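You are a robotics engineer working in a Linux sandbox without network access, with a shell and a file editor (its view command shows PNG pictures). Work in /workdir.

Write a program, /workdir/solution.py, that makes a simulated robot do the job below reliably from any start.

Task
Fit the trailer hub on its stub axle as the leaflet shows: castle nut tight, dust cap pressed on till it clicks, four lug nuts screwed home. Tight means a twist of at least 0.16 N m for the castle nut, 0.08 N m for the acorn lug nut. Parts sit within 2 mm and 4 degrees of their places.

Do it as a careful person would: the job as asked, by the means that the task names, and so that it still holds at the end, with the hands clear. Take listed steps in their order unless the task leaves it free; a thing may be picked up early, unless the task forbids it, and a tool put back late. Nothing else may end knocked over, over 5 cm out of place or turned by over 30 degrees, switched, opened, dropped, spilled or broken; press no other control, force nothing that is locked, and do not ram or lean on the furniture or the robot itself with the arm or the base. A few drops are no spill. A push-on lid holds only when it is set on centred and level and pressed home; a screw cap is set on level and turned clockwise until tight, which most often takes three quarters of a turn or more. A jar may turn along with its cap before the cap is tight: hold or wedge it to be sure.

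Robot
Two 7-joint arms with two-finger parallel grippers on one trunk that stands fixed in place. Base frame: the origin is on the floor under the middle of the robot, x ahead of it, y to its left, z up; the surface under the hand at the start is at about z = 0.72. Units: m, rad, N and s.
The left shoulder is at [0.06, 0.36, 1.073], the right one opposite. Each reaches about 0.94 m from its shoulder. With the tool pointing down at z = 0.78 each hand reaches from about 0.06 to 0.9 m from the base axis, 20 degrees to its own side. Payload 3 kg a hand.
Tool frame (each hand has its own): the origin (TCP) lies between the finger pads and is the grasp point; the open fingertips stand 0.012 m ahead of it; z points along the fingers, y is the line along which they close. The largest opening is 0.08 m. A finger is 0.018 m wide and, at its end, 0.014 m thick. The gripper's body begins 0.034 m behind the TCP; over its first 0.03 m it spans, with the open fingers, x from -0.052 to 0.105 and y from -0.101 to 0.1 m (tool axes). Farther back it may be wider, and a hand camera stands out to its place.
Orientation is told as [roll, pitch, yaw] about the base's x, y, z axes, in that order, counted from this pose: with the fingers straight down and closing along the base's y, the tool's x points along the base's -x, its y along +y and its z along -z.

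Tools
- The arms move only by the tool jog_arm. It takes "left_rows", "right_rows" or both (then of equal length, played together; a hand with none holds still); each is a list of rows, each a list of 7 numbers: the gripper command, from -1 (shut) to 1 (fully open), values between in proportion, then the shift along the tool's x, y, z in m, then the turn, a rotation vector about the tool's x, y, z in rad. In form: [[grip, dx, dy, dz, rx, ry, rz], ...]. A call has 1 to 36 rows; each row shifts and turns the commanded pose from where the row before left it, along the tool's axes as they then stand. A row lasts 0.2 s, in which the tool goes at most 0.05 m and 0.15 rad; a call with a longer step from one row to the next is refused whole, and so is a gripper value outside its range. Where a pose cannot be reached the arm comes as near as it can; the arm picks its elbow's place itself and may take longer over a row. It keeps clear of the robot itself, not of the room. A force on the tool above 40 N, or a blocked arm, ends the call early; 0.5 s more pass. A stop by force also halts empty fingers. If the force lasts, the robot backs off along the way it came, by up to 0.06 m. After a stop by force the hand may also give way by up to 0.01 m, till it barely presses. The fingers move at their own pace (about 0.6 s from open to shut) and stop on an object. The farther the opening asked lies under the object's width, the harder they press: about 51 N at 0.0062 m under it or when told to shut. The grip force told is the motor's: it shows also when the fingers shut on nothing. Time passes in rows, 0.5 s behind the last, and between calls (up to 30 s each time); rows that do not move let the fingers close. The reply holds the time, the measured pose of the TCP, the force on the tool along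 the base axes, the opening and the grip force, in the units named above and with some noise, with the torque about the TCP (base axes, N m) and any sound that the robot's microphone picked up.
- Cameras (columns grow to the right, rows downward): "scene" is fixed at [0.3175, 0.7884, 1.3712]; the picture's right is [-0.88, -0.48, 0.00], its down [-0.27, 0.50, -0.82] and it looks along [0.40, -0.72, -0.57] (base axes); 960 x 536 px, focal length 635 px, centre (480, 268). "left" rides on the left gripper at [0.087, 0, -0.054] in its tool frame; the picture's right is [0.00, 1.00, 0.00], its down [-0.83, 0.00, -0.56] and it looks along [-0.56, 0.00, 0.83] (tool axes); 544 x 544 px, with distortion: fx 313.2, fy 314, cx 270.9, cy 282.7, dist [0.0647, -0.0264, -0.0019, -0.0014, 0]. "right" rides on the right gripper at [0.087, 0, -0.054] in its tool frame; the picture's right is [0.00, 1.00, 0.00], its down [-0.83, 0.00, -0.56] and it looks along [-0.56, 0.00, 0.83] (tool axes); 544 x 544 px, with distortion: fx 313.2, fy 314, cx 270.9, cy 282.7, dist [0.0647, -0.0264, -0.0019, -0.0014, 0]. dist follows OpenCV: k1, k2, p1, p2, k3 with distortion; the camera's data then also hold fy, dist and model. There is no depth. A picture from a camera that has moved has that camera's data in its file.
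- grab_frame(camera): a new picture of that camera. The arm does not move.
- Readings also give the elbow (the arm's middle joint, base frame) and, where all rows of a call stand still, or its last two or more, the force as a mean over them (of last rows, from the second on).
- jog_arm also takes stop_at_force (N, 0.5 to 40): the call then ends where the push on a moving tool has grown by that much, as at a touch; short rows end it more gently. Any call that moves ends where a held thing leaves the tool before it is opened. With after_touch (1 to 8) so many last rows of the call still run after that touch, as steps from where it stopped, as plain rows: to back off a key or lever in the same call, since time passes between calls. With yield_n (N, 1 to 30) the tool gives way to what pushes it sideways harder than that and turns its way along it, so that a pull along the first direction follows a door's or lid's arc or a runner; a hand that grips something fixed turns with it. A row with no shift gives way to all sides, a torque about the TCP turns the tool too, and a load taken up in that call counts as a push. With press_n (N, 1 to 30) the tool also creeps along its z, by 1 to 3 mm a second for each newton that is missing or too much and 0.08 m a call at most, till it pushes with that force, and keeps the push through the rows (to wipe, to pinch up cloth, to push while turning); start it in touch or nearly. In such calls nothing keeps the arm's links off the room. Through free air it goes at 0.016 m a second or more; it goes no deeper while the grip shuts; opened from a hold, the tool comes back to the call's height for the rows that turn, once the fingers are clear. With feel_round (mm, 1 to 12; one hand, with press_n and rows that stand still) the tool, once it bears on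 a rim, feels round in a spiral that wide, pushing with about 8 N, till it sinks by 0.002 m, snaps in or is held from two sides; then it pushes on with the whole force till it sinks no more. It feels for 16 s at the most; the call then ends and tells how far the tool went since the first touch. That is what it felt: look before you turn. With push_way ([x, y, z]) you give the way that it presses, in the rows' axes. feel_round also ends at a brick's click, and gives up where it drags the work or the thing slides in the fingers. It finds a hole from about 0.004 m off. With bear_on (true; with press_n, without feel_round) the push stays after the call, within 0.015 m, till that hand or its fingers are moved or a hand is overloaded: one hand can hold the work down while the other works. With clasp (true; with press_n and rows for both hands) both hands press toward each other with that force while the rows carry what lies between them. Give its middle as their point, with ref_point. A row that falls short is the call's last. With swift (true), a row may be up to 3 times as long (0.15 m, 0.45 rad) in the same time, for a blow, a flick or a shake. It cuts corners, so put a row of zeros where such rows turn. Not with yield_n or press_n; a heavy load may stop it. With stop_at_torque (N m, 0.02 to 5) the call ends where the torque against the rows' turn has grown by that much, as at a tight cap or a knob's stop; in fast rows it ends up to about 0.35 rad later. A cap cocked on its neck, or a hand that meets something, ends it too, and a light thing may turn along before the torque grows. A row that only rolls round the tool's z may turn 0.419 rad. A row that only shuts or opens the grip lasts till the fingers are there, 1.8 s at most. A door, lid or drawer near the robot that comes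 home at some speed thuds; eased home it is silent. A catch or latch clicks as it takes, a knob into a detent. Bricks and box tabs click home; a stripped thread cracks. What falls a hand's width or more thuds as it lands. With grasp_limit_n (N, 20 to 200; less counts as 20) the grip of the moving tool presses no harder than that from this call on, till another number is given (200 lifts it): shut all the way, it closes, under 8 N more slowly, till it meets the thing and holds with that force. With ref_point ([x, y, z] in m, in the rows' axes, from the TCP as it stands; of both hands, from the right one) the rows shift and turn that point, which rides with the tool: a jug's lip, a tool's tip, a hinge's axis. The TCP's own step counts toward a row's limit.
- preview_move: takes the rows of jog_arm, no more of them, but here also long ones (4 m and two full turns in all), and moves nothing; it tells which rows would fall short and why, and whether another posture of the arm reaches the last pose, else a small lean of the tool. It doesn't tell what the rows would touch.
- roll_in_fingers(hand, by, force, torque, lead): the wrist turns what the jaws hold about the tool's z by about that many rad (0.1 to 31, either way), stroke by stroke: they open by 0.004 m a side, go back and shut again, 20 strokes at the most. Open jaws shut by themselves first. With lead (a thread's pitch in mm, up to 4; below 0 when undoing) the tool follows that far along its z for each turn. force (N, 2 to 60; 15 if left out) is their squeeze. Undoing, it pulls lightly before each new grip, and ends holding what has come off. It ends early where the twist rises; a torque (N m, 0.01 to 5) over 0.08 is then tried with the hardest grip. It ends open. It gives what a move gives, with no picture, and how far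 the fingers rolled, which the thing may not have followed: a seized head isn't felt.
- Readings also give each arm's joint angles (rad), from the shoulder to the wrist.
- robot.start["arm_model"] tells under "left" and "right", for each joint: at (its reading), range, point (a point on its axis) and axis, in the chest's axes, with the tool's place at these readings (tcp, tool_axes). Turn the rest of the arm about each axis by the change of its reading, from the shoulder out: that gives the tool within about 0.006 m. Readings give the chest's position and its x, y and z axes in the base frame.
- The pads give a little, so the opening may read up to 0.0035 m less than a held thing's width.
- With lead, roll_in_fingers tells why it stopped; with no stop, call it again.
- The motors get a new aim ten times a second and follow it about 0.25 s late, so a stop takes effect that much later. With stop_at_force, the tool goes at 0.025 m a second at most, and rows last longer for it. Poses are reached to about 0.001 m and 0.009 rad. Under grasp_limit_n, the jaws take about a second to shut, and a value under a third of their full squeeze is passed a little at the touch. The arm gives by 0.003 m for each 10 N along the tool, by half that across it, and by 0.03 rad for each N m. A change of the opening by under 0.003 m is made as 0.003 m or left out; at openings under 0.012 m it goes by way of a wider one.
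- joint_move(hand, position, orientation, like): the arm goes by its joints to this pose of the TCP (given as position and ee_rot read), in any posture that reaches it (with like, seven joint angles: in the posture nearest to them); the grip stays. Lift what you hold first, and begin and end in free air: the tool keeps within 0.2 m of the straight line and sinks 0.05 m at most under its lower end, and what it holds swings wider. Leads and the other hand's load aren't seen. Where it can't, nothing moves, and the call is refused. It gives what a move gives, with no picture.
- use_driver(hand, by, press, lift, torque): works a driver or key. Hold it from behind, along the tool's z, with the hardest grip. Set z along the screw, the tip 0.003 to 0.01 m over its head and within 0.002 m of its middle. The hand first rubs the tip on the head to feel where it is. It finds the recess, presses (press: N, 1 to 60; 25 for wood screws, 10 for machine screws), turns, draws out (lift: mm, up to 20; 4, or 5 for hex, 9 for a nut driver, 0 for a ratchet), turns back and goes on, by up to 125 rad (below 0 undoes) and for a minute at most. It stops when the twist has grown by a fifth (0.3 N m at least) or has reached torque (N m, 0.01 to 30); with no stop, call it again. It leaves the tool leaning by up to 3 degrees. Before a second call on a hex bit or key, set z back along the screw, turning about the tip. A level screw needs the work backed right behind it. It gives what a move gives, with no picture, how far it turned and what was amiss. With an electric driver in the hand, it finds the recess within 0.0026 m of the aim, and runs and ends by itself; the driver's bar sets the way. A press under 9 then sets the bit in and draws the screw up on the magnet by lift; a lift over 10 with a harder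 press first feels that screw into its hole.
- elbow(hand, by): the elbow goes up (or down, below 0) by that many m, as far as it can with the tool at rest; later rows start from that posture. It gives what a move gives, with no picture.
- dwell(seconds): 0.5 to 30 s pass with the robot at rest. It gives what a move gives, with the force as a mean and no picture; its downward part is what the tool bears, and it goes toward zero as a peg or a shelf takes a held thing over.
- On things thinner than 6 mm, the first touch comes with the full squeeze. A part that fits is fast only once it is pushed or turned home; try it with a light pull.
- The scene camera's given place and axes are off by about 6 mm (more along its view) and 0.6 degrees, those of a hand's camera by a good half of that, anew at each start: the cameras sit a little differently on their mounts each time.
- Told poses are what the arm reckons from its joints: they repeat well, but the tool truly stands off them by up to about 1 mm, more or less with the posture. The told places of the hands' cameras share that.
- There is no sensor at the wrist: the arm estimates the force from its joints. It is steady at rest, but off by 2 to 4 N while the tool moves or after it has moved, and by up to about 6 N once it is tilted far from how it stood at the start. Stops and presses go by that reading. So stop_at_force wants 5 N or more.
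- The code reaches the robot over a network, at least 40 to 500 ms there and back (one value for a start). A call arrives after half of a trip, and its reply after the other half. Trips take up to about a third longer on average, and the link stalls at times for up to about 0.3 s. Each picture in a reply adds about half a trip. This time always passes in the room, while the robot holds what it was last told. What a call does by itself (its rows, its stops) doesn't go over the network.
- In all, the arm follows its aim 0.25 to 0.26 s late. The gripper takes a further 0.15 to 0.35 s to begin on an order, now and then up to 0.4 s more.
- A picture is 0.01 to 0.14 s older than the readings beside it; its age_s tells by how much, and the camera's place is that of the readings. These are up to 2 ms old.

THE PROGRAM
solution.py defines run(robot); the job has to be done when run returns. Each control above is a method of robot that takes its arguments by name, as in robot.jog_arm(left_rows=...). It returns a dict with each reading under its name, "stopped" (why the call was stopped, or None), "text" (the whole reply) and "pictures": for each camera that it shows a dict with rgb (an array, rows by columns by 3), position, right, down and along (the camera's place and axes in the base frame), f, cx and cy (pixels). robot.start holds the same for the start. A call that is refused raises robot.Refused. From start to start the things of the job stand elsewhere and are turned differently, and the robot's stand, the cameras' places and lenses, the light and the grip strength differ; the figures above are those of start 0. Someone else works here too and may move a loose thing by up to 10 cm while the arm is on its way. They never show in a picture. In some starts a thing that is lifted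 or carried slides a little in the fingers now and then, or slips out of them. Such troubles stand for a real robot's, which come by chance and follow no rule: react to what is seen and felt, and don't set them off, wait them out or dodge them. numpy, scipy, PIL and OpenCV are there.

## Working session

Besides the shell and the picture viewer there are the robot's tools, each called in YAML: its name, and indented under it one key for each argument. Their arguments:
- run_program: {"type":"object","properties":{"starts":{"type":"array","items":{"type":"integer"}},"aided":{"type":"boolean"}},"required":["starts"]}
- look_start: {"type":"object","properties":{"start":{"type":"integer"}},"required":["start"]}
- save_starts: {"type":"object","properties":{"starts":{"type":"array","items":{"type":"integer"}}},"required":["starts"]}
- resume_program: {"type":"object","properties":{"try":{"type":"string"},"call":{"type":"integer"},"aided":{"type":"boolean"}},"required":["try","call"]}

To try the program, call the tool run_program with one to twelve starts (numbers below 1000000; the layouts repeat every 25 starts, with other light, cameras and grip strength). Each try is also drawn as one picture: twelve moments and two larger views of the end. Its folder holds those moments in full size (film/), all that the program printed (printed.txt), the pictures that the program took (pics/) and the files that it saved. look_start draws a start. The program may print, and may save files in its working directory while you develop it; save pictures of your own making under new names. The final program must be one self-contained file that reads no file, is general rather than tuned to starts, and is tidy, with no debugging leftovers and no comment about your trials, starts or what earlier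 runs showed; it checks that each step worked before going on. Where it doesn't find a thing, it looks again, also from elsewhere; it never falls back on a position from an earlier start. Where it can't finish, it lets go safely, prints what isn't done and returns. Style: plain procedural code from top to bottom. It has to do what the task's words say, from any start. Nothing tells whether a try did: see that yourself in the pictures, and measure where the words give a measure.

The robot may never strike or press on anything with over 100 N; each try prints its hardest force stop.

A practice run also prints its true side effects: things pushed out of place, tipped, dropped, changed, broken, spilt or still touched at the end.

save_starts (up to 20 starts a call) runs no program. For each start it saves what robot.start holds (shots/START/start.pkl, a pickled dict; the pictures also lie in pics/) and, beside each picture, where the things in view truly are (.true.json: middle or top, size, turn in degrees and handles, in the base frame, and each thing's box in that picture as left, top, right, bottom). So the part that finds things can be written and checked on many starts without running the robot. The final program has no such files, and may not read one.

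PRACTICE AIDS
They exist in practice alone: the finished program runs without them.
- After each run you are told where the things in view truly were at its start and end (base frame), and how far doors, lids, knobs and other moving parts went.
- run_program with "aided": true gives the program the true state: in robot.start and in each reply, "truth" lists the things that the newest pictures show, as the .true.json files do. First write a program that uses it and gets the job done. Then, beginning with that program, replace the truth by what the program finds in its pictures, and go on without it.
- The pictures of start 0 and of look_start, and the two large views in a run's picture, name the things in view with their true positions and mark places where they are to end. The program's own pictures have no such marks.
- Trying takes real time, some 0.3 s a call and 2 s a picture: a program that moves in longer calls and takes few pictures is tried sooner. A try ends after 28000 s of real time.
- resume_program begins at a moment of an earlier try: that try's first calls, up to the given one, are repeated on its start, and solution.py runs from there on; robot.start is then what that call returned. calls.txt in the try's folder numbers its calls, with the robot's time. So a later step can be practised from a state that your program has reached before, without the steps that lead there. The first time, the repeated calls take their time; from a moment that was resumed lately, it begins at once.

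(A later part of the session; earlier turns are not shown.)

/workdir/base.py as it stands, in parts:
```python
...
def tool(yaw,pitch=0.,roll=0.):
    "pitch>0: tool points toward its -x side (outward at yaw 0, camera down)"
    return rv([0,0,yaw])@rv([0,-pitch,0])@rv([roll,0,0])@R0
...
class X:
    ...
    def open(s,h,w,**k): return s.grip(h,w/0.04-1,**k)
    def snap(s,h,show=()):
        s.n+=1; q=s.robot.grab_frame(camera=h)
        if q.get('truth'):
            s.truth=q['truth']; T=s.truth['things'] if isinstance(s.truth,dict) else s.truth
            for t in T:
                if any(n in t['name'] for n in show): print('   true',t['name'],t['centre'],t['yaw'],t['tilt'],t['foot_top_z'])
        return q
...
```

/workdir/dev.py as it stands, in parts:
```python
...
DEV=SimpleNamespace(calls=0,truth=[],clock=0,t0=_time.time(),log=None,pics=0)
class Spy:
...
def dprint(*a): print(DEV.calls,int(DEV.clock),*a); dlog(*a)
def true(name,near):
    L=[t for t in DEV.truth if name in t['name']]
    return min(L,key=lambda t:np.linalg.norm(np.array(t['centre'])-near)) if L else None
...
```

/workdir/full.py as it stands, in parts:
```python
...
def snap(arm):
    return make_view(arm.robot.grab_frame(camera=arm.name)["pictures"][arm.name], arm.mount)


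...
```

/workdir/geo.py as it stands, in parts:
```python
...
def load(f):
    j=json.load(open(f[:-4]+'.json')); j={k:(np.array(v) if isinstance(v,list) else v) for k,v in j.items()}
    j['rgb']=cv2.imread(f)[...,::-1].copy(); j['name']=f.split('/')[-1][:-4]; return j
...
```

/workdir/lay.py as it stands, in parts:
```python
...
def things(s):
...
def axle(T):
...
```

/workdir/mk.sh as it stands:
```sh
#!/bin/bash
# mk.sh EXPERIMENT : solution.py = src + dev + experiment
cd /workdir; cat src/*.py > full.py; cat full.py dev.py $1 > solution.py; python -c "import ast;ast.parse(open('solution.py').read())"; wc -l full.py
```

View /workdir/v/a.png

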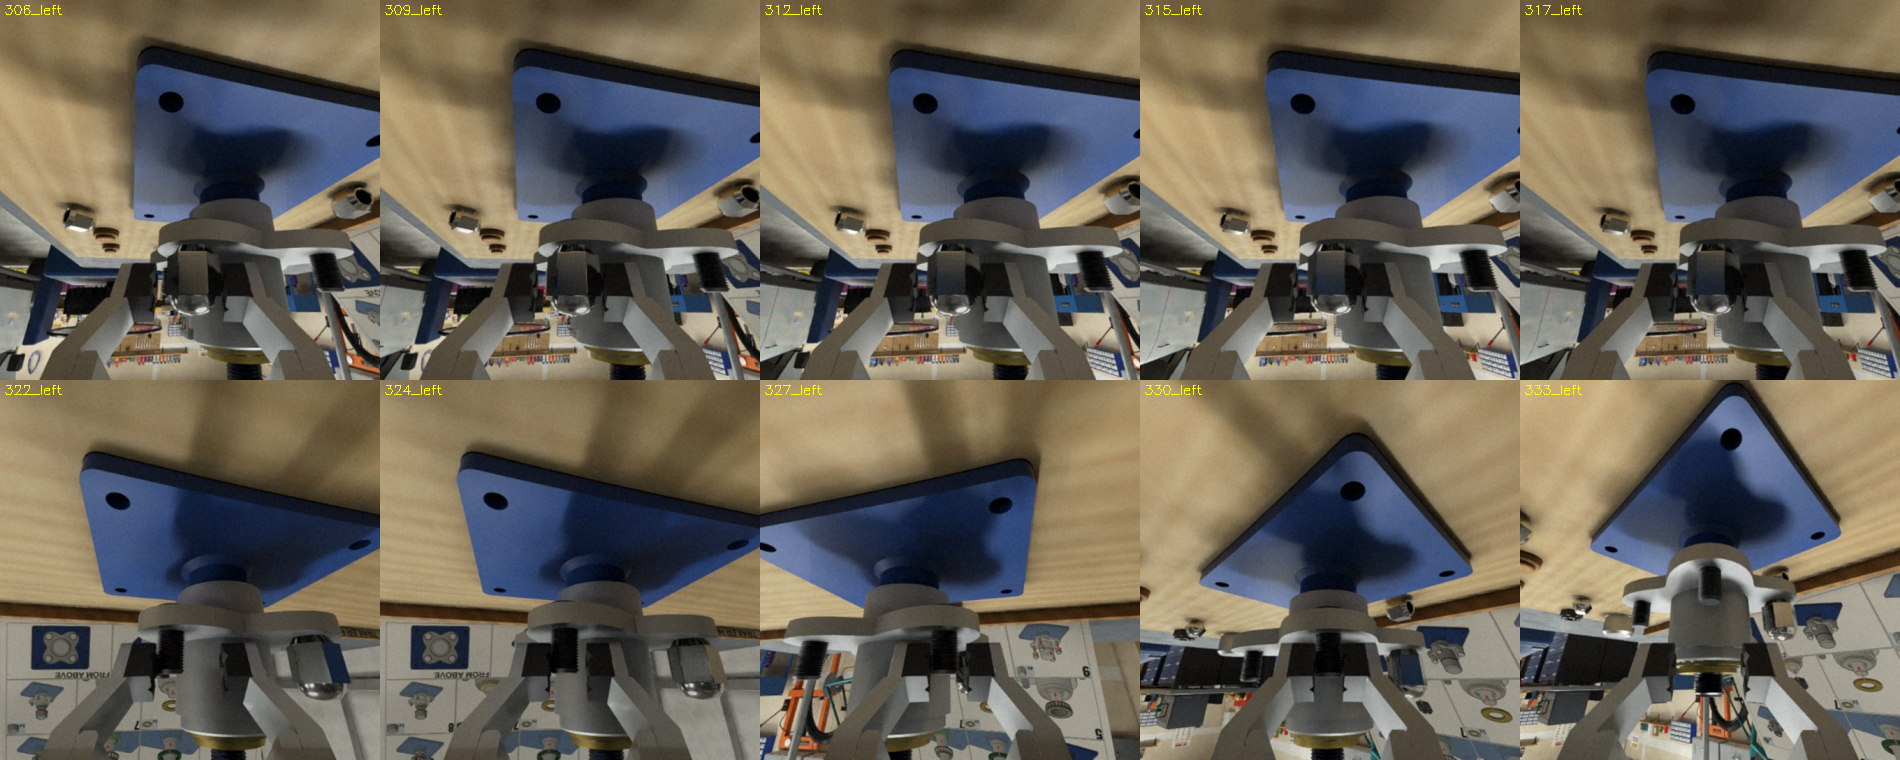

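```bash
cd /workdir
cat > src/a_head.py <<'E'
"""Fit the trailer hub on its stub axle, in the order of the leaflet.

All places are in the board's frame: its origin is the point of the board's top under the axle, its
axes are those of the robot's base. A pose is a pair of a place and a matrix of axes.
"""
from types import SimpleNamespace

import cv2
import numpy as np
from scipy.optimize import least_squares
from scipy.spatial.transform import Rotation

MM = 0.001
DEG = np.pi / 180
UP = np.array([0.0, 0.0, 1.0])

# The robot.
TOOL_DOWN = np.diag([-1.0, 1.0, -1.0])
SHOULDER = {"left": np.array([0.06, 0.36, 1.073]), "right": np.array([0.06, -0.36, 1.073])}
PARKING = {"left": np.array([0.45, 0.5, 1.05]), "right": np.array([0.45, -0.5, 1.05])}
YAW_MIDDLE = {"left": -45 * DEG, "right": 45 * DEG}
UPPER_ARM, FOREARM, WRIST_OFFSET, HAND_LENGTH = 0.3266, 0.3928, 0.088, 0.207
CAMERA_PLACE = np.array([87, 0, -54]) * MM
CAMERA_AXIS = np.array([-0.5631, 0.0, 0.8264])
FINGERTIP = 12.5 * MM
FULL_OPENING = 80 * MM

# The fixture.
BOARD_HEIGHT = 0.732
PLATE_HOLES = np.array([[x, y, 12] for x in (-55, 55) for y in (-70, 70)]) * MM
PEGS = {"seal": (-105, 165), "inner bearing": (-105, 245), "outer bearing": (-105, -165), "washer": (-105, -245)}
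# Upright solids in mm: middle x and y, half length and width, radius of the corners, top.
FIXTURE = np.array([[0, 0, 2000, 2000, 0, -12],      # table
                    [-10, 0, 170, 365, 0, 0],        # board
                    [152.5, 0, 7.5, 365, 0, 16],     # rail
                    [0, 0, 70, 85, 0, 12],           # axle plate
                    [0, 0, 0, 0, 22, 36],            # shoulder of the axle
                    [0, 0, 0, 0, 12.5, 126],         # spindle
                    [-105, 165, 0, 0, 21, 13], [-105, 245, 0, 0, 18, 16],
                    [-105, -165, 0, 0, 18, 16], [-105, -245, 0, 0, 15, 13]]) * MM
E
cat > src/b_motion.py <<'E'


# ---------------------------------------------------------------- poses and motion

def turn(vector):
    return Rotation.from_rotvec(vector).as_matrix()


def unit(vector):
    return vector / np.maximum(np.linalg.norm(vector, axis=-1, keepdims=True), 1e-12)


def heading(angle):
    return np.array([np.cos(angle), np.sin(angle), 0.0])


def wrapped(angle, period=2 * np.pi):
    return (angle + period / 2) % period - period / 2


def attitude(yaw, pitch=0.0):
    """Axes of the tool. A positive pitch lowers the camera and points the fingers along the yaw."""
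    angles = np.stack(np.broadcast_arrays(yaw, np.negative(pitch)), -1)
    return Rotation.from_euler("ZY", angles).as_matrix() @ TOOL_DOWN


def yaw_middle(arm, place):
    out = place - arm.shoulder
    return YAW_MIDDLE[arm.name] + np.arctan2(out[..., 1], out[..., 0])


def lean_and_yaw(arm, place, axes):
    """Split tool axes into a lean from the vertical and a yaw that lies in the wrist's range."""
    hinge = np.cross(-UP, axes[..., 2])
    lean = unit(hinge) * np.arccos(np.clip(-axes[..., 2:, 2], -1, 1))
    level = turn(-lean) @ axes @ TOOL_DOWN
    middle = yaw_middle(arm, place)
    return lean, middle + wrapped(np.arctan2(level[..., 1, 0], level[..., 0, 0]) - middle)


def route(arm, start, goal, step=40 * MM, angle=0.14):
    """Poses on the straight way from one pose to another, one for each row."""
    lean0, yaw0 = lean_and_yaw(arm, *start)
    lean1, yaw1 = lean_and_yaw(arm, *goal)
    swing = np.linalg.norm(lean1 - lean0) + abs(yaw1 - yaw0)
    count = max(1, int(np.ceil(max(np.linalg.norm(goal[0] - start[0]) / step, swing / angle))))
    shares = np.arange(1, count + 1)[:, None] / count
    axes = turn(lean0 + (lean1 - lean0) * shares) @ attitude(yaw0 + (yaw1 - yaw0) * shares[:, 0])
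    return list(zip(start[0] + (goal[0] - start[0]) * shares, axes))


def take_reading(arm, reply):
    arm.place = np.array(reply[arm.name + "_position"]) - arm.origin
    arm.axes = Rotation.from_euler("xyz", reply[arm.name + "_ee_rot"]).as_matrix() @ TOOL_DOWN
    arm.force = np.array(reply[arm.name + "_force"])
    arm.width = reply[arm.name + "_width"]
    arm.text = reply["text"]
    arm.stopped = reply["stopped"]


def make_arm(robot, name):
    arm = SimpleNamespace(robot=robot, name=name, opening=FULL_OPENING, load=None, mount=np.zeros(6),
                          origin=np.zeros(3), shoulder=SHOULDER[name])
    take_reading(arm, robot.start)
    arm.aim = (arm.place, arm.axes)
    return arm


def set_origin(arm, origin):
    """Tell the arm where the board's frame lies by its own reckoning."""
    change = origin - arm.origin
    arm.origin, arm.shoulder, arm.place = origin, arm.shoulder - change, arm.place - change
    arm.aim = (arm.aim[0] - change, arm.aim[1])


def rows_along(start, poses, openings):
    rows = []
    for (place, axes), opening in zip(poses, openings):
        offset = start[1].T @ (place - start[0])
        swing = Rotation.from_matrix(start[1].T @ axes).as_rotvec()
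        rows.append([float(np.clip(2 * opening / FULL_OPENING - 1, -1, 1)), *offset.tolist(), *swing.tolist()])
        start = (place, axes)
    return rows


def follow(arm, poses, openings=None, **options):
    """Run the tool through the poses. True when it got to the last one."""
    openings = openings or [arm.opening] * len(poses)
    for first in range(0, len(poses), 36):
        batch = poses[first:first + 36]
        rows = rows_along(arm.aim, batch, openings[first:first + 36])
        take_reading(arm, arm.robot.jog_arm(**{arm.name + "_rows": rows}, **options))
        arm.opening = openings[first + len(batch) - 1]
        if arm.stopped or "out of reach" in arm.text:
            arm.aim = (arm.place, arm.axes)
            return False
        arm.aim = batch[-1]
    return True


def can_follow(arm, poses):
    """Ask the robot whether the arm gets through the poses, without moving it."""
    poses = poses[::-max(2, len(poses) // 30 + 1)][::-1]
    try:
        reply = arm.robot.preview_move(**{arm.name + "_rows": rows_along(arm.aim, poses, [arm.opening] * len(poses))})
    except arm.robot.Refused:
        return False
    return "would fall short" not in reply["text"]


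def move(arm, place, axes=None, step=40 * MM, angle=0.14, **options):
    goal = (np.array(place, float), arm.aim[1] if axes is None else axes)
    return follow(arm, route(arm, arm.aim, goal, step, angle), **options)


def shift(arm, offset, **options):
    return move(arm, arm.aim[0] + offset, **options)


def set_fingers(arm, opening, **options):
    return follow(arm, [arm.aim], [opening], **options)
E
cat > src/c_plan.py <<'E'


# ---------------------------------------------------------------- reach and room

def strain(arm, places, axes):
    """How awkward tool poses are for the arm: 0 when easy, infinite beyond its reach or its wrist's range."""
    pointing = axes[..., 2]
    out = places - HAND_LENGTH * pointing - arm.shoulder
    wrist = out - WRIST_OFFSET * unit(out - np.sum(out * pointing, -1, keepdims=True) * pointing)
    distance = np.linalg.norm(wrist, axis=-1)
    spare = UPPER_ARM + FOREARM - distance
    corner = np.arccos(np.clip((distance ** 2 + FOREARM ** 2 - UPPER_ARM ** 2) / (2 * distance * FOREARM), -1, 1))
    slope = (np.arcsin(wrist[..., 2] / distance) - corner - 12 * DEG)[..., None]
    forearm = unit(wrist * [1, 1, 0]) * np.cos(slope) + UP * np.sin(slope)
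    bend = np.arccos(np.clip(np.sum(forearm * pointing, -1), -1, 1))
    twist = np.abs(lean_and_yaw(arm, places, axes)[1] - yaw_middle(arm, places))
    cost = (np.maximum(0, 1 - spare / (30 * MM)) + np.maximum(0, 1 - bend / (25 * DEG))
            + np.maximum(0, twist / (30 * DEG) - 4))
    return np.where((spare > 5 * MM) & (twist < 152 * DEG), cost, np.inf)


def block(x, y, z, spacing):
    """Points on the surface of a block that is given by its spans in mm."""
    ticks = [np.linspace(low, high, int((high - low) / spacing) + 2) for low, high in (x, y, z)]
    grid = np.stack(np.meshgrid(*ticks), -1).reshape(-1, 3)
    return grid[((grid == grid.min(0)) | (grid == grid.max(0))).any(1)] * MM


FINGER_BLOCKS = [block((-9, 9), (0, 14), (-7, 12.5), 7), block((-10, 10), (8, 20), (-15, -8), 13),
                 block((-10.5, 10.5), (11, 26), (-34, -21), 16)]
HAND_POINTS = np.concatenate([block((-20, 20), (-101, 101), (-50, -34), 17),       # palm
                              block((-32, 32), (-101, 101), (-95, -60), 36),
                              block((-55, -40), (-18, 18), (-70, -45), 26),        # plug
                              block((72, 108), (-18, 18), (-80, -45), 19),         # camera
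                              block((-45, 60), (-45, 45), (-240, -110), 46)])      # wrist


def finger_points(opening):
    finger = np.concatenate(FINGER_BLOCKS) + [0, opening / 2, 0]
    return np.concatenate([finger, finger * [1, -1, 1]])


def placed(points, places, axes):
    """Points of a thing's own frame, for one pose of it or for many."""
    return places[..., None, :] + points @ np.swapaxes(axes, -1, -2)


def clearance(points, solids):
    """How far the nearest of the points keeps from the solids and the leaflet; negative inside them."""
    x, y, z = np.moveaxis(points, -1, 0)
    least = np.maximum(np.maximum(180 * MM + 0.35 * z - x, np.abs(y) - 0.3), z - 0.26)
    for middle_x, middle_y, half_x, half_y, radius, top in solids:
        out_x, out_y = np.abs(x - middle_x) - half_x, np.abs(y - middle_y) - half_y
        beside = (np.hypot(np.maximum(out_x, 0), np.maximum(out_y, 0))
                  + np.minimum(np.maximum(out_x, out_y), 0) - radius)
        gap = np.hypot(np.maximum(beside, 0), np.maximum(z - top, 0)) + np.minimum(np.maximum(beside, z - top), 0)
        least = np.minimum(least, gap)
    return least.min(-1)


def solids_of(job, without=None):
    """Everything that a hand has to keep clear of."""
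    return np.concatenate([FIXTURE] + [part.solids for part in job.parts if part is not without])


def plan_way(arm, solids, goal, margin=12 * MM):
    """The lowest free way to a pose: up, across and down. None when there is none."""
    body = np.concatenate([HAND_POINTS, finger_points(max(arm.width, arm.opening))]
                          + ([] if arm.load is None else [arm.load]))
    step = 40 * MM if arm.load is None else 25 * MM
    start = arm.aim
    middle = (start[0] + goal[0]) / 2
    for drawn_in in (0, 80 * MM):
        for height in np.arange(max(start[0][2], goal[0][2]), 0.42, 12 * MM):
            stops = [(np.append(place[:2], height), axes) for place, axes in (start, goal)]
            if drawn_in:
                via = route(arm, *stops)
                stops.insert(1, (np.append(middle[:2] - [drawn_in, 0], height), via[len(via) // 2][1]))
            across = [pose for leg in zip(stops, stops[1:]) for pose in route(arm, *leg, step)]
            places, axes = (np.array(column) for column in zip(*across))
            if clearance(placed(body, places, axes), solids).min() < margin:
                continue
            if not np.isfinite(strain(arm, places[len(places) // 4:], axes[len(places) // 4:])).all():
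                break
            rise = route(arm, start, stops[0], step) if height > start[0][2] + MM else []
            sink = route(arm, stops[-1], goal, step) if height > goal[0][2] + MM else []
            return rise + across + sink
    return None


def travel(arm, solids, goal, **options):
    way = plan_way(arm, solids, goal, **options)
    return way is not None and can_follow(arm, way) and follow(arm, way)


def park(job, arm):
    """Take a hand out of the way."""
    goal = (PARKING[arm.name] - arm.origin, attitude(0.0))
    if np.linalg.norm(arm.place - goal[0]) > 20 * MM and not travel(arm, solids_of(job), goal):
        move(arm, np.append(arm.aim[0][:2], max(arm.aim[0][2], 0.25)))
        move(arm, *goal)
E
rm src/c_camera.py; cat > src/d_camera.py <<'E'


# ---------------------------------------------------------------- cameras

def make_view(picture, mount, origin):
    """A picture with its camera's pose, corrected by the error of the mount (a shift and a turn)."""
    told = Rotation.from_matrix(np.array([picture["right"], picture["down"], picture["along"]]).T).as_matrix()
    return SimpleNamespace(picture=picture, rgb=np.asarray(picture["rgb"]), axes=told @ turn(mount[3:]),
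                           place=np.array(picture["position"]) + told @ mount[:3] - origin)


def project(view, points):
    """Pixel columns and rows of points; those behind the camera land outside the picture."""
    lens = view.picture
    local = (points - view.place) @ view.axes
    depth = np.maximum(local[..., 2], 1e-6)
    x, y = np.clip(local[..., 0] / depth, -1.4, 1.4), np.clip(local[..., 1] / depth, -1.4, 1.4)
    k1, k2, p1, p2 = lens["dist"][:4]
    square = x * x + y * y
    scale = 1 + k1 * square + k2 * square * square
    return np.stack([lens["cx"] + lens["f"] * (x * scale + 2 * p1 * x * y + p2 * (square + 2 * x * x)),
                     lens["cy"] + lens["fy"] * (y * scale + p1 * (square + 2 * y * y) + 2 * p2 * x * y)], -1)


def flat_map(view, image, corner, size, cell):
    """An image of the view laid onto a level plane: rows run along x, columns along y."""
    steps = np.stack(np.meshgrid(np.arange(size[0]), np.arange(size[1]), [0], indexing="ij"), -1)[:, :, 0]
    pixels = project(view, corner + steps * cell).astype(np.float32)
    return cv2.remap(image, pixels[..., 0], pixels[..., 1], cv2.INTER_LINEAR)


def snap(arm):
    view = make_view(arm.robot.grab_frame(camera=arm.name)["pictures"][arm.name], arm.mount, arm.origin)
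    view.tool = (arm.place, arm.axes, arm.width)
    return view


def look_at(job, arm, target, distance, count, earlier=(), subject=None):
    """Pictures of a place from sides that differ as much as the arm and the things around allow."""
    park(job, job.right if arm is job.left else job.left)
    solids = solids_of(job)
    yaws, pitches, ranges = (grid.ravel() for grid in np.meshgrid(
        np.arange(-180, 180, 20) * DEG, np.array([-30, -15, 0, 15]) * DEG, distance * np.array([1, 1.25, 1.6])))
    axes = attitude(yaws, pitches)
    sights = axes @ CAMERA_AXIS
    places = target - axes @ CAMERA_PLACE - ranges[:, None] * sights
    cost = 0.3 * strain(arm, places, axes) + 1.2 * (ranges / distance - 1)
    body = np.concatenate([HAND_POINTS, finger_points(FULL_OPENING)])
    cost[clearance(placed(body, places, axes), solids) < 15 * MM] = np.inf
    rays = target - sights[:, None] * np.arange(25, 160, 8)[:, None] * MM
    cost += np.clip(1 - clearance(rays, solids_of(job, subject)) / (10 * MM), 0, 1)
    views = []
    while len(views) < count and np.isfinite(cost).any():
        others = np.array([unit(target - view.place) for view in [*earlier, *views]]).reshape(-1, 3)
        apart = np.arccos(np.clip(sights @ others.T, -1, 1)).min(1, initial=45 * DEG)
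        swing = np.abs(lean_and_yaw(arm, places, axes)[1] - lean_and_yaw(arm, *arm.aim)[1])
        best = np.argmin(cost + 0.12 * swing - 1.6 * apart + 0.3 * np.abs(sights[:, 2] + 0.85))
        cost[best] = np.inf
        arm.opening = FULL_OPENING
        if travel(arm, solids, (places[best], axes[best])):
            views.append(snap(arm))
    return views


def find_plate(pictures):
    """Where the blue axle plate lies in the base frame, with wood all round it; None if it doesn't show."""
    corner, size, cell = np.array([0.35, -0.6, BOARD_HEIGHT + 12 * MM]), (200, 300), 4 * MM
    best, place = 0.9, None
    for picture in pictures:
        view = make_view(picture, np.zeros(6), np.zeros(3))
        red, _, blue = np.moveaxis(flat_map(view, view.rgb, corner, size, cell).astype(np.float32), -1, 0)
        plate, wood = np.float32(blue > 1.5 * red + 8), np.float32(red > 1.15 * blue + 5)
        inside = cv2.blur(plate, (43, 35))
        around = (cv2.blur(wood, (55, 47)) * 55 * 47 - cv2.blur(wood, (43, 35)) * 43 * 35) / (55 * 47 - 43 * 35)
        row, column = np.unravel_index(np.argmax(inside + around), size)
        if inside[row, column] > 0.5 and inside[row, column] + around[row, column] > best:
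            best = inside[row, column] + around[row, column]
            place = corner + [row * cell, column * cell, -12 * MM]
    return place


def find_holes(view, search):
    """Pixel places of those holes of the axle plate that show clearly, by their numbers."""
    cell = 0.25 * MM
    half = int(search / cell) + 32
    radius = np.hypot(*np.mgrid[-32:33, -32:33]) * cell
    inner, outer = radius < 4 * MM, (radius > 6 * MM) & (radius < 8 * MM)
    found = {}
    for number, hole in enumerate(PLATE_HOLES):
        corner = hole - [half * cell, half * cell, 0]
        patch = flat_map(view, view.rgb, corner, (2 * half + 1,) * 2, cell).astype(np.float32)
        blue = cv2.GaussianBlur(np.maximum(patch[..., 2] - 0.5 * patch[..., 0], 0), (0, 0), 1.5)
        ring = cv2.erode(blue, outer.astype(np.uint8)) - cv2.filter2D(blue, -1, inner / inner.sum())
        row, column = np.unravel_index(ring[32:-32, 32:-32].argmax(), (2 * half - 63,) * 2)
        near = blue[row:row + 65, column:column + 65]
        plate, dark = np.median(near[outer]), np.median(near[inner])
        weight = np.clip((plate - near) / max(plate - dark, 1) * 3 - 1, 0, 1) * (radius < 6.5 * MM)
        size = np.sqrt(weight.sum() / np.pi) * cell
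        if ring[row + 32, column + 32] > 8 and dark < 0.6 * plate and 4.2 * MM < size < 5.8 * MM:
            middle = (np.mgrid[:65, :65] * weight).sum((1, 2)) / weight.sum() + [row, column]
            found[number] = project(view, corner + np.append(middle * cell, 0))
    return found


def solve_mount(sightings, origin):
    """The camera's mount error and the board's origin that explain the sightings of the holes best."""
    def misfit(values):
        mount, place = values[:6], values[6:]
        errors = [project(make_view(picture, mount, place), PLATE_HOLES[list(holes)]) - list(holes.values())
                  for picture, holes in sightings if holes]
        doubts = [mount[:3] / (4 * MM), mount[3:] / (0.4 * DEG), [(place[2] - BOARD_HEIGHT) / (0.7 * MM)]]
        return np.concatenate([np.concatenate(errors).ravel() / 0.3, *doubts])

    fit = least_squares(misfit, np.r_[np.zeros(6), origin], loss="soft_l1", f_scale=2, x_scale=MM)
    return fit.x[:6], fit.x[6:], 0.3 * np.median(np.abs(fit.fun[:-7]))


def calibrate(job, arm):
    """Learn from the holes of the axle plate how the hand's camera sits and where the axle stands."""
    views = []
    for count, distance in ((6, 0.28), (3, 0.34), (3, 0.25)):
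        views += look_at(job, arm, 30 * MM * UP, distance, count, views)
        for search in (18 * MM, 3 * MM):
            sightings = [(view.picture, find_holes(make_view(view.picture, arm.mount, arm.origin), search))
                         for view in views]
            seen, error = sum(len(holes) for _, holes in sightings), np.inf
            if seen >= 6:
                arm.mount, origin, error = solve_mount(sightings, arm.origin)
                set_origin(arm, origin)
        if seen >= 16 and error < 0.5:
            return True
    return False
E
cat > exp/e3.py <<'E'

def run(robot):
    robot=Spy(robot); job=SimpleNamespace(left=make_arm(robot,'left'),right=make_arm(robot,'right'),parts=[])
    o=find_plate([robot.start['pictures'][n] for n in('left','right')])
    for a in (job.left,job.right): set_origin(a,o)
    known={}
    def learn():
        for t in DEV.truth:
            if 'lug' in t['name'] or 'bearing' in t['name']:
                k=[k for k,v in known.items() if v['name']==t['name'] and np.linalg.norm(np.subtract(v['centre'],t['centre']))<0.01]
                known[k[0] if k else len(known)]=t
            else: known[t['name']]=t
    job.parts=[SimpleNamespace(solids=np.array([[0,0,0.2,0.42,0,0.08]]))]
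    data=[]
    def keep(tag,arm,views,t=None):
        for v in views: data.append(dict(tag=tag,hand=arm.name,jpg=cv2.imencode('.png',v.rgb)[1],pic={k:x for k,x in v.picture.items() if k!='rgb'},tool=v.tool,mount=arm.mount,origin=arm.origin,t=t,truth=DEV.truth))
    for a,ys in ((job.right,(-0.16,-0.32)),(job.left,(0.0,0.16,0.32))):
        ok=calibrate(job,a); learn(); At=np.array([*true('stub',o)['centre'][:2],0.732]); dprint('cal',a.name,ok,a.mount,(a.origin-At)*1000,(o-At)*1000)
        if a is job.right: set_origin(job.left,a.origin)
        for y in ys:
            keep('survey',a,look_at(job,a,np.array([-0.04,y,0]),0.3,2)); learn()
    dprint('leaflet',[(np.subtract(t['centre'],At),t['yaw']) for t in known.values() if 'leaflet' in t['name']])
    job.parts=[]
    for t in known.values():
        if any(k in t['name'] for k in('board','stub','leaflet')): continue
        c=np.array(t['centre'])-At; job.parts.append(SimpleNamespace(t=t,c=c,solids=np.array([[c[0],c[1],0,0,0.062 if 'hub' in t['name'] else max(t['size'])/2+0.002,t['foot_top_z'][1]-0.732]])))
    for p in sorted(job.parts,key=lambda p:-p.c[1]):
        a=job.left if np.linalg.norm((p.c-job.left.shoulder)[:2])<max(0.78,np.linalg.norm((p.c-job.right.shoulder)[:2])) else job.right
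        V=look_at(job,a,p.c,0.2 if 'hub' in p.t['name'] else 0.15,3,subject=p); t=true(p.t['name'],p.t['centre']); keep('close',a,V,t)
        if np.linalg.norm(np.subtract(t['centre'],p.t['centre']))>0.004: dprint('MOVED',p.t['name'],p.t['centre'],t['centre'])
    _pickle.dump(dict(At=At,data=data),open('data.pkl','wb'))
    dprint('real',_time.time()-DEV.t0,'cpu',_time.process_time())
E
./mk.sh exp/e3.py; cat > t5.py <<'E'
from full import *
import pickle,lay
for s in range(40):
    d=pickle.load(open(f'shots/{s}/start.pkl','rb')); ax=lay.axle(lay.things(s%25))
    r=[find_plate([d['pictures'][n]]) for n in('left','right','scene')]
    print(s,[None if p is None else np.round((p[:2]-ax)*1000).tolist() for p in r],end='; ')
E
python t5.py
```

```text
394 full.pyTraceback (most recent call last):
  File "/workdir/t5.py", line 5, in <module>
    r=[find_plate([d['pictures'][n]]) for n in('left','right','scene')]
       ~~~~~~~~~~^^^^^^^^^^^^^^^^^^^^
  File "/workdir/full.py", line 333, in find_plate
    red, _, blue = np.moveaxis(flat_map(view, view.rgb, corner, size, cell).astype(np.float32), -1, 0)
                               ~~~~~~~~^^^^^^^^^^^^^^^^^^^^^^^^^^^^^^^^^^^^
  File "/workdir/full.py", line 290, in flat_map
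    pixels = project(view, corner + steps * cell).astype(np.float32)
             ~~~~~~~^^^^^^^^^^^^^^^^^^^^^^^^^^^^^
  File "/workdir/full.py", line 280, in project
    k1, k2, p1, p2 = lens["dist"][:4]
                     ~~~~^^^^^^^^
KeyError: 'dist'
```

```bash
cd /workdir; sed -i "s/('left','right','scene')/('left','right')/" t5.py; python t5.py
```

```text
0 [[-3.0, -2.0], [-3.0, -30.0]]; 1 [[-7.0, 0.0], [-3.0, -24.0]]; 2 [None, [-11.0, -10.0]]; 3 [[-9.0, 0.0], [-9.0, -16.0]]; 4 [None, [-11.0, 0.0]]; 5 [[-11.0, -2.0], None]; 6 [[-3.0, -2.0], [-3.0, -2.0]]; 7 [[1.0, 4.0], [1.0, -24.0]]; 8 [[1.0, -2.0], [-7.0, -10.0]]; 9 [[-3.0, -4.0], [-11.0, -56.0]]; 10 [[-7.0, 2.0], [-7.0, -30.0]]; 11 [None, [-7.0, -4.0]]; 12 [[-3.0, 4.0], None]; 13 [[1.0, -4.0], [-7.0, -8.0]]; 14 [[-3.0, 4.0], [-3.0, -8.0]]; 15 [[-7.0, 0.0], [-11.0, -12.0]]; 16 [[-3.0, 4.0], [-7.0, -8.0]]; 17 [[-3.0, 2.0], [1.0, -66.0]]; 18 [[1.0, 8.0], [-11.0, -4.0]]; 19 [[-3.0, -4.0], [-11.0, -8.0]]; 20 [[-7.0, 0.0], [-7.0, -4.0]]; 21 [[-3.0, 0.0], [5.0, -40.0]]; 22 [[-13.0, -2.0], [-13.0, -14.0]]; 23 [None, [-11.0, -26.0]]; 24 [[-3.0, 0.0], [5.0, -4.0]]; 25 [[5.0, -2.0], [-3.0, -74.0]]; 26 [[1.0, -8.0], [-7.0, -32.0]]; 27 [[5.0, -2.0], [-3.0, -6.0]]; 28 [[-5.0, -4.0], None]; 29 [[-3.0, 4.0], [-11.0, -8.0]]; 30 [[-7.0, 2.0], None]; 31 [[-3.0, -2.0], [-3.0, -14.0]]; 32 [None, [-3.0, -32.0]]; 33 [[-7.0, 6.0], [-7.0, -6.0]]; 34 [[1.0, 0.0], [-3.0, -8.0]]; 35 [[-11.0, -2.0], [-3.0, -14.0]]; 36 [[1.0, 4.0], [1.0, 8.0]]; 37 [[5.0, 0.0], [-3.0, -52.0]]; 38 [None, None]; 39 [[-3.0, 0.0], [-15.0, -8.0]]; 
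```

```bash
cd /workdir; python - <<'E'
import re
s=open('src/d_camera.py').read()
a=s.index('def find_plate'); b=s.index('def find_holes')
s=s[:a]+'''def find_plate(pictures):
    """Where the blue axle plate lies in the base frame, with wood all round it; None if it doesn't show."""
    corner, size, cell = np.array([0.35, -0.6, BOARD_HEIGHT + 12 * MM]), (200, 300), 4 * MM
    plate, wood = np.zeros(size), np.zeros(size)
    for picture in pictures:
        view = make_view(picture, np.zeros(6), np.zeros(3))
        red, _, blue = np.moveaxis(flat_map(view, view.rgb, corner, size, cell).astype(np.float32), -1, 0)
        plate += blue > 1.25 * red + 5
        wood += red > 1.15 * blue + 5
    plate, wood = (votes / np.maximum(plate + wood, 1) for votes in (plate, wood))
    inside = cv2.blur(plate, (43, 35))
    around = (cv2.blur(wood, (55, 47)) * 55 * 47 - cv2.blur(wood, (43, 35)) * 43 * 35) / (55 * 47 - 43 * 35)
    row, column = np.unravel_index(np.argmax(inside * around), size)
    if inside[row, column] * around[row, column] < 0.4:
        return None
    return corner + [row * cell, column * cell, -12 * MM]


'''+s[b:]
s=s.replace('''        for search in (18 * MM, 3 * MM):
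''','''        origin = find_plate([view.picture for view in views])
        if origin is None:
            continue
        set_origin(arm, origin)
        for search in (18 * MM, 3 * MM):
''')
open('src/d_camera.py','w').write(s)
E
./mk.sh exp/e3.py; sed -i "s/r=\[find_plate.*/r=[find_plate([d['pictures'][n] for n in('left','right')])]/" t5.py; python t5.py
```

```text
399 full.py
0 [[-3.0, -2.0]]; 1 [[-7.0, 0.0]]; 2 [[-7.0, -2.0]]; 3 [[-9.0, 0.0]]; 4 [[-7.0, 0.0]]; 5 [[-7.0, -2.0]]; 6 [[-3.0, -2.0]]; 7 [[1.0, 0.0]]; 8 [[-3.0, -6.0]]; 9 [[-3.0, -4.0]]; 10 [[-7.0, 2.0]]; 11 [[-7.0, 0.0]]; 12 [[-3.0, 0.0]]; 13 [[1.0, -4.0]]; 14 [[-3.0, 4.0]]; 15 [[-11.0, 0.0]]; 16 [[-7.0, -4.0]]; 17 [[-3.0, 2.0]]; 18 [[-7.0, 0.0]]; 19 [[-7.0, -8.0]]; 20 [[-7.0, 0.0]]; 21 [[-3.0, 0.0]]; 22 [[-13.0, -2.0]]; 23 [[-7.0, 6.0]]; 24 [[1.0, 0.0]]; 25 [[-3.0, -2.0]]; 26 [[-3.0, -8.0]]; 27 [[1.0, -2.0]]; 28 [[-5.0, -4.0]]; 29 [[-3.0, 0.0]]; 30 [[-7.0, 2.0]]; 31 [[-3.0, -2.0]]; 32 [[-3.0, 0.0]]; 33 [[-7.0, 2.0]]; 34 [[-3.0, 0.0]]; 35 [[-7.0, -2.0]]; 36 [[1.0, 4.0]]; 37 [[5.0, -4.0]]; 38 [[-7.0, 4.0]]; 39 [[-7.0, -4.0]]; 
```

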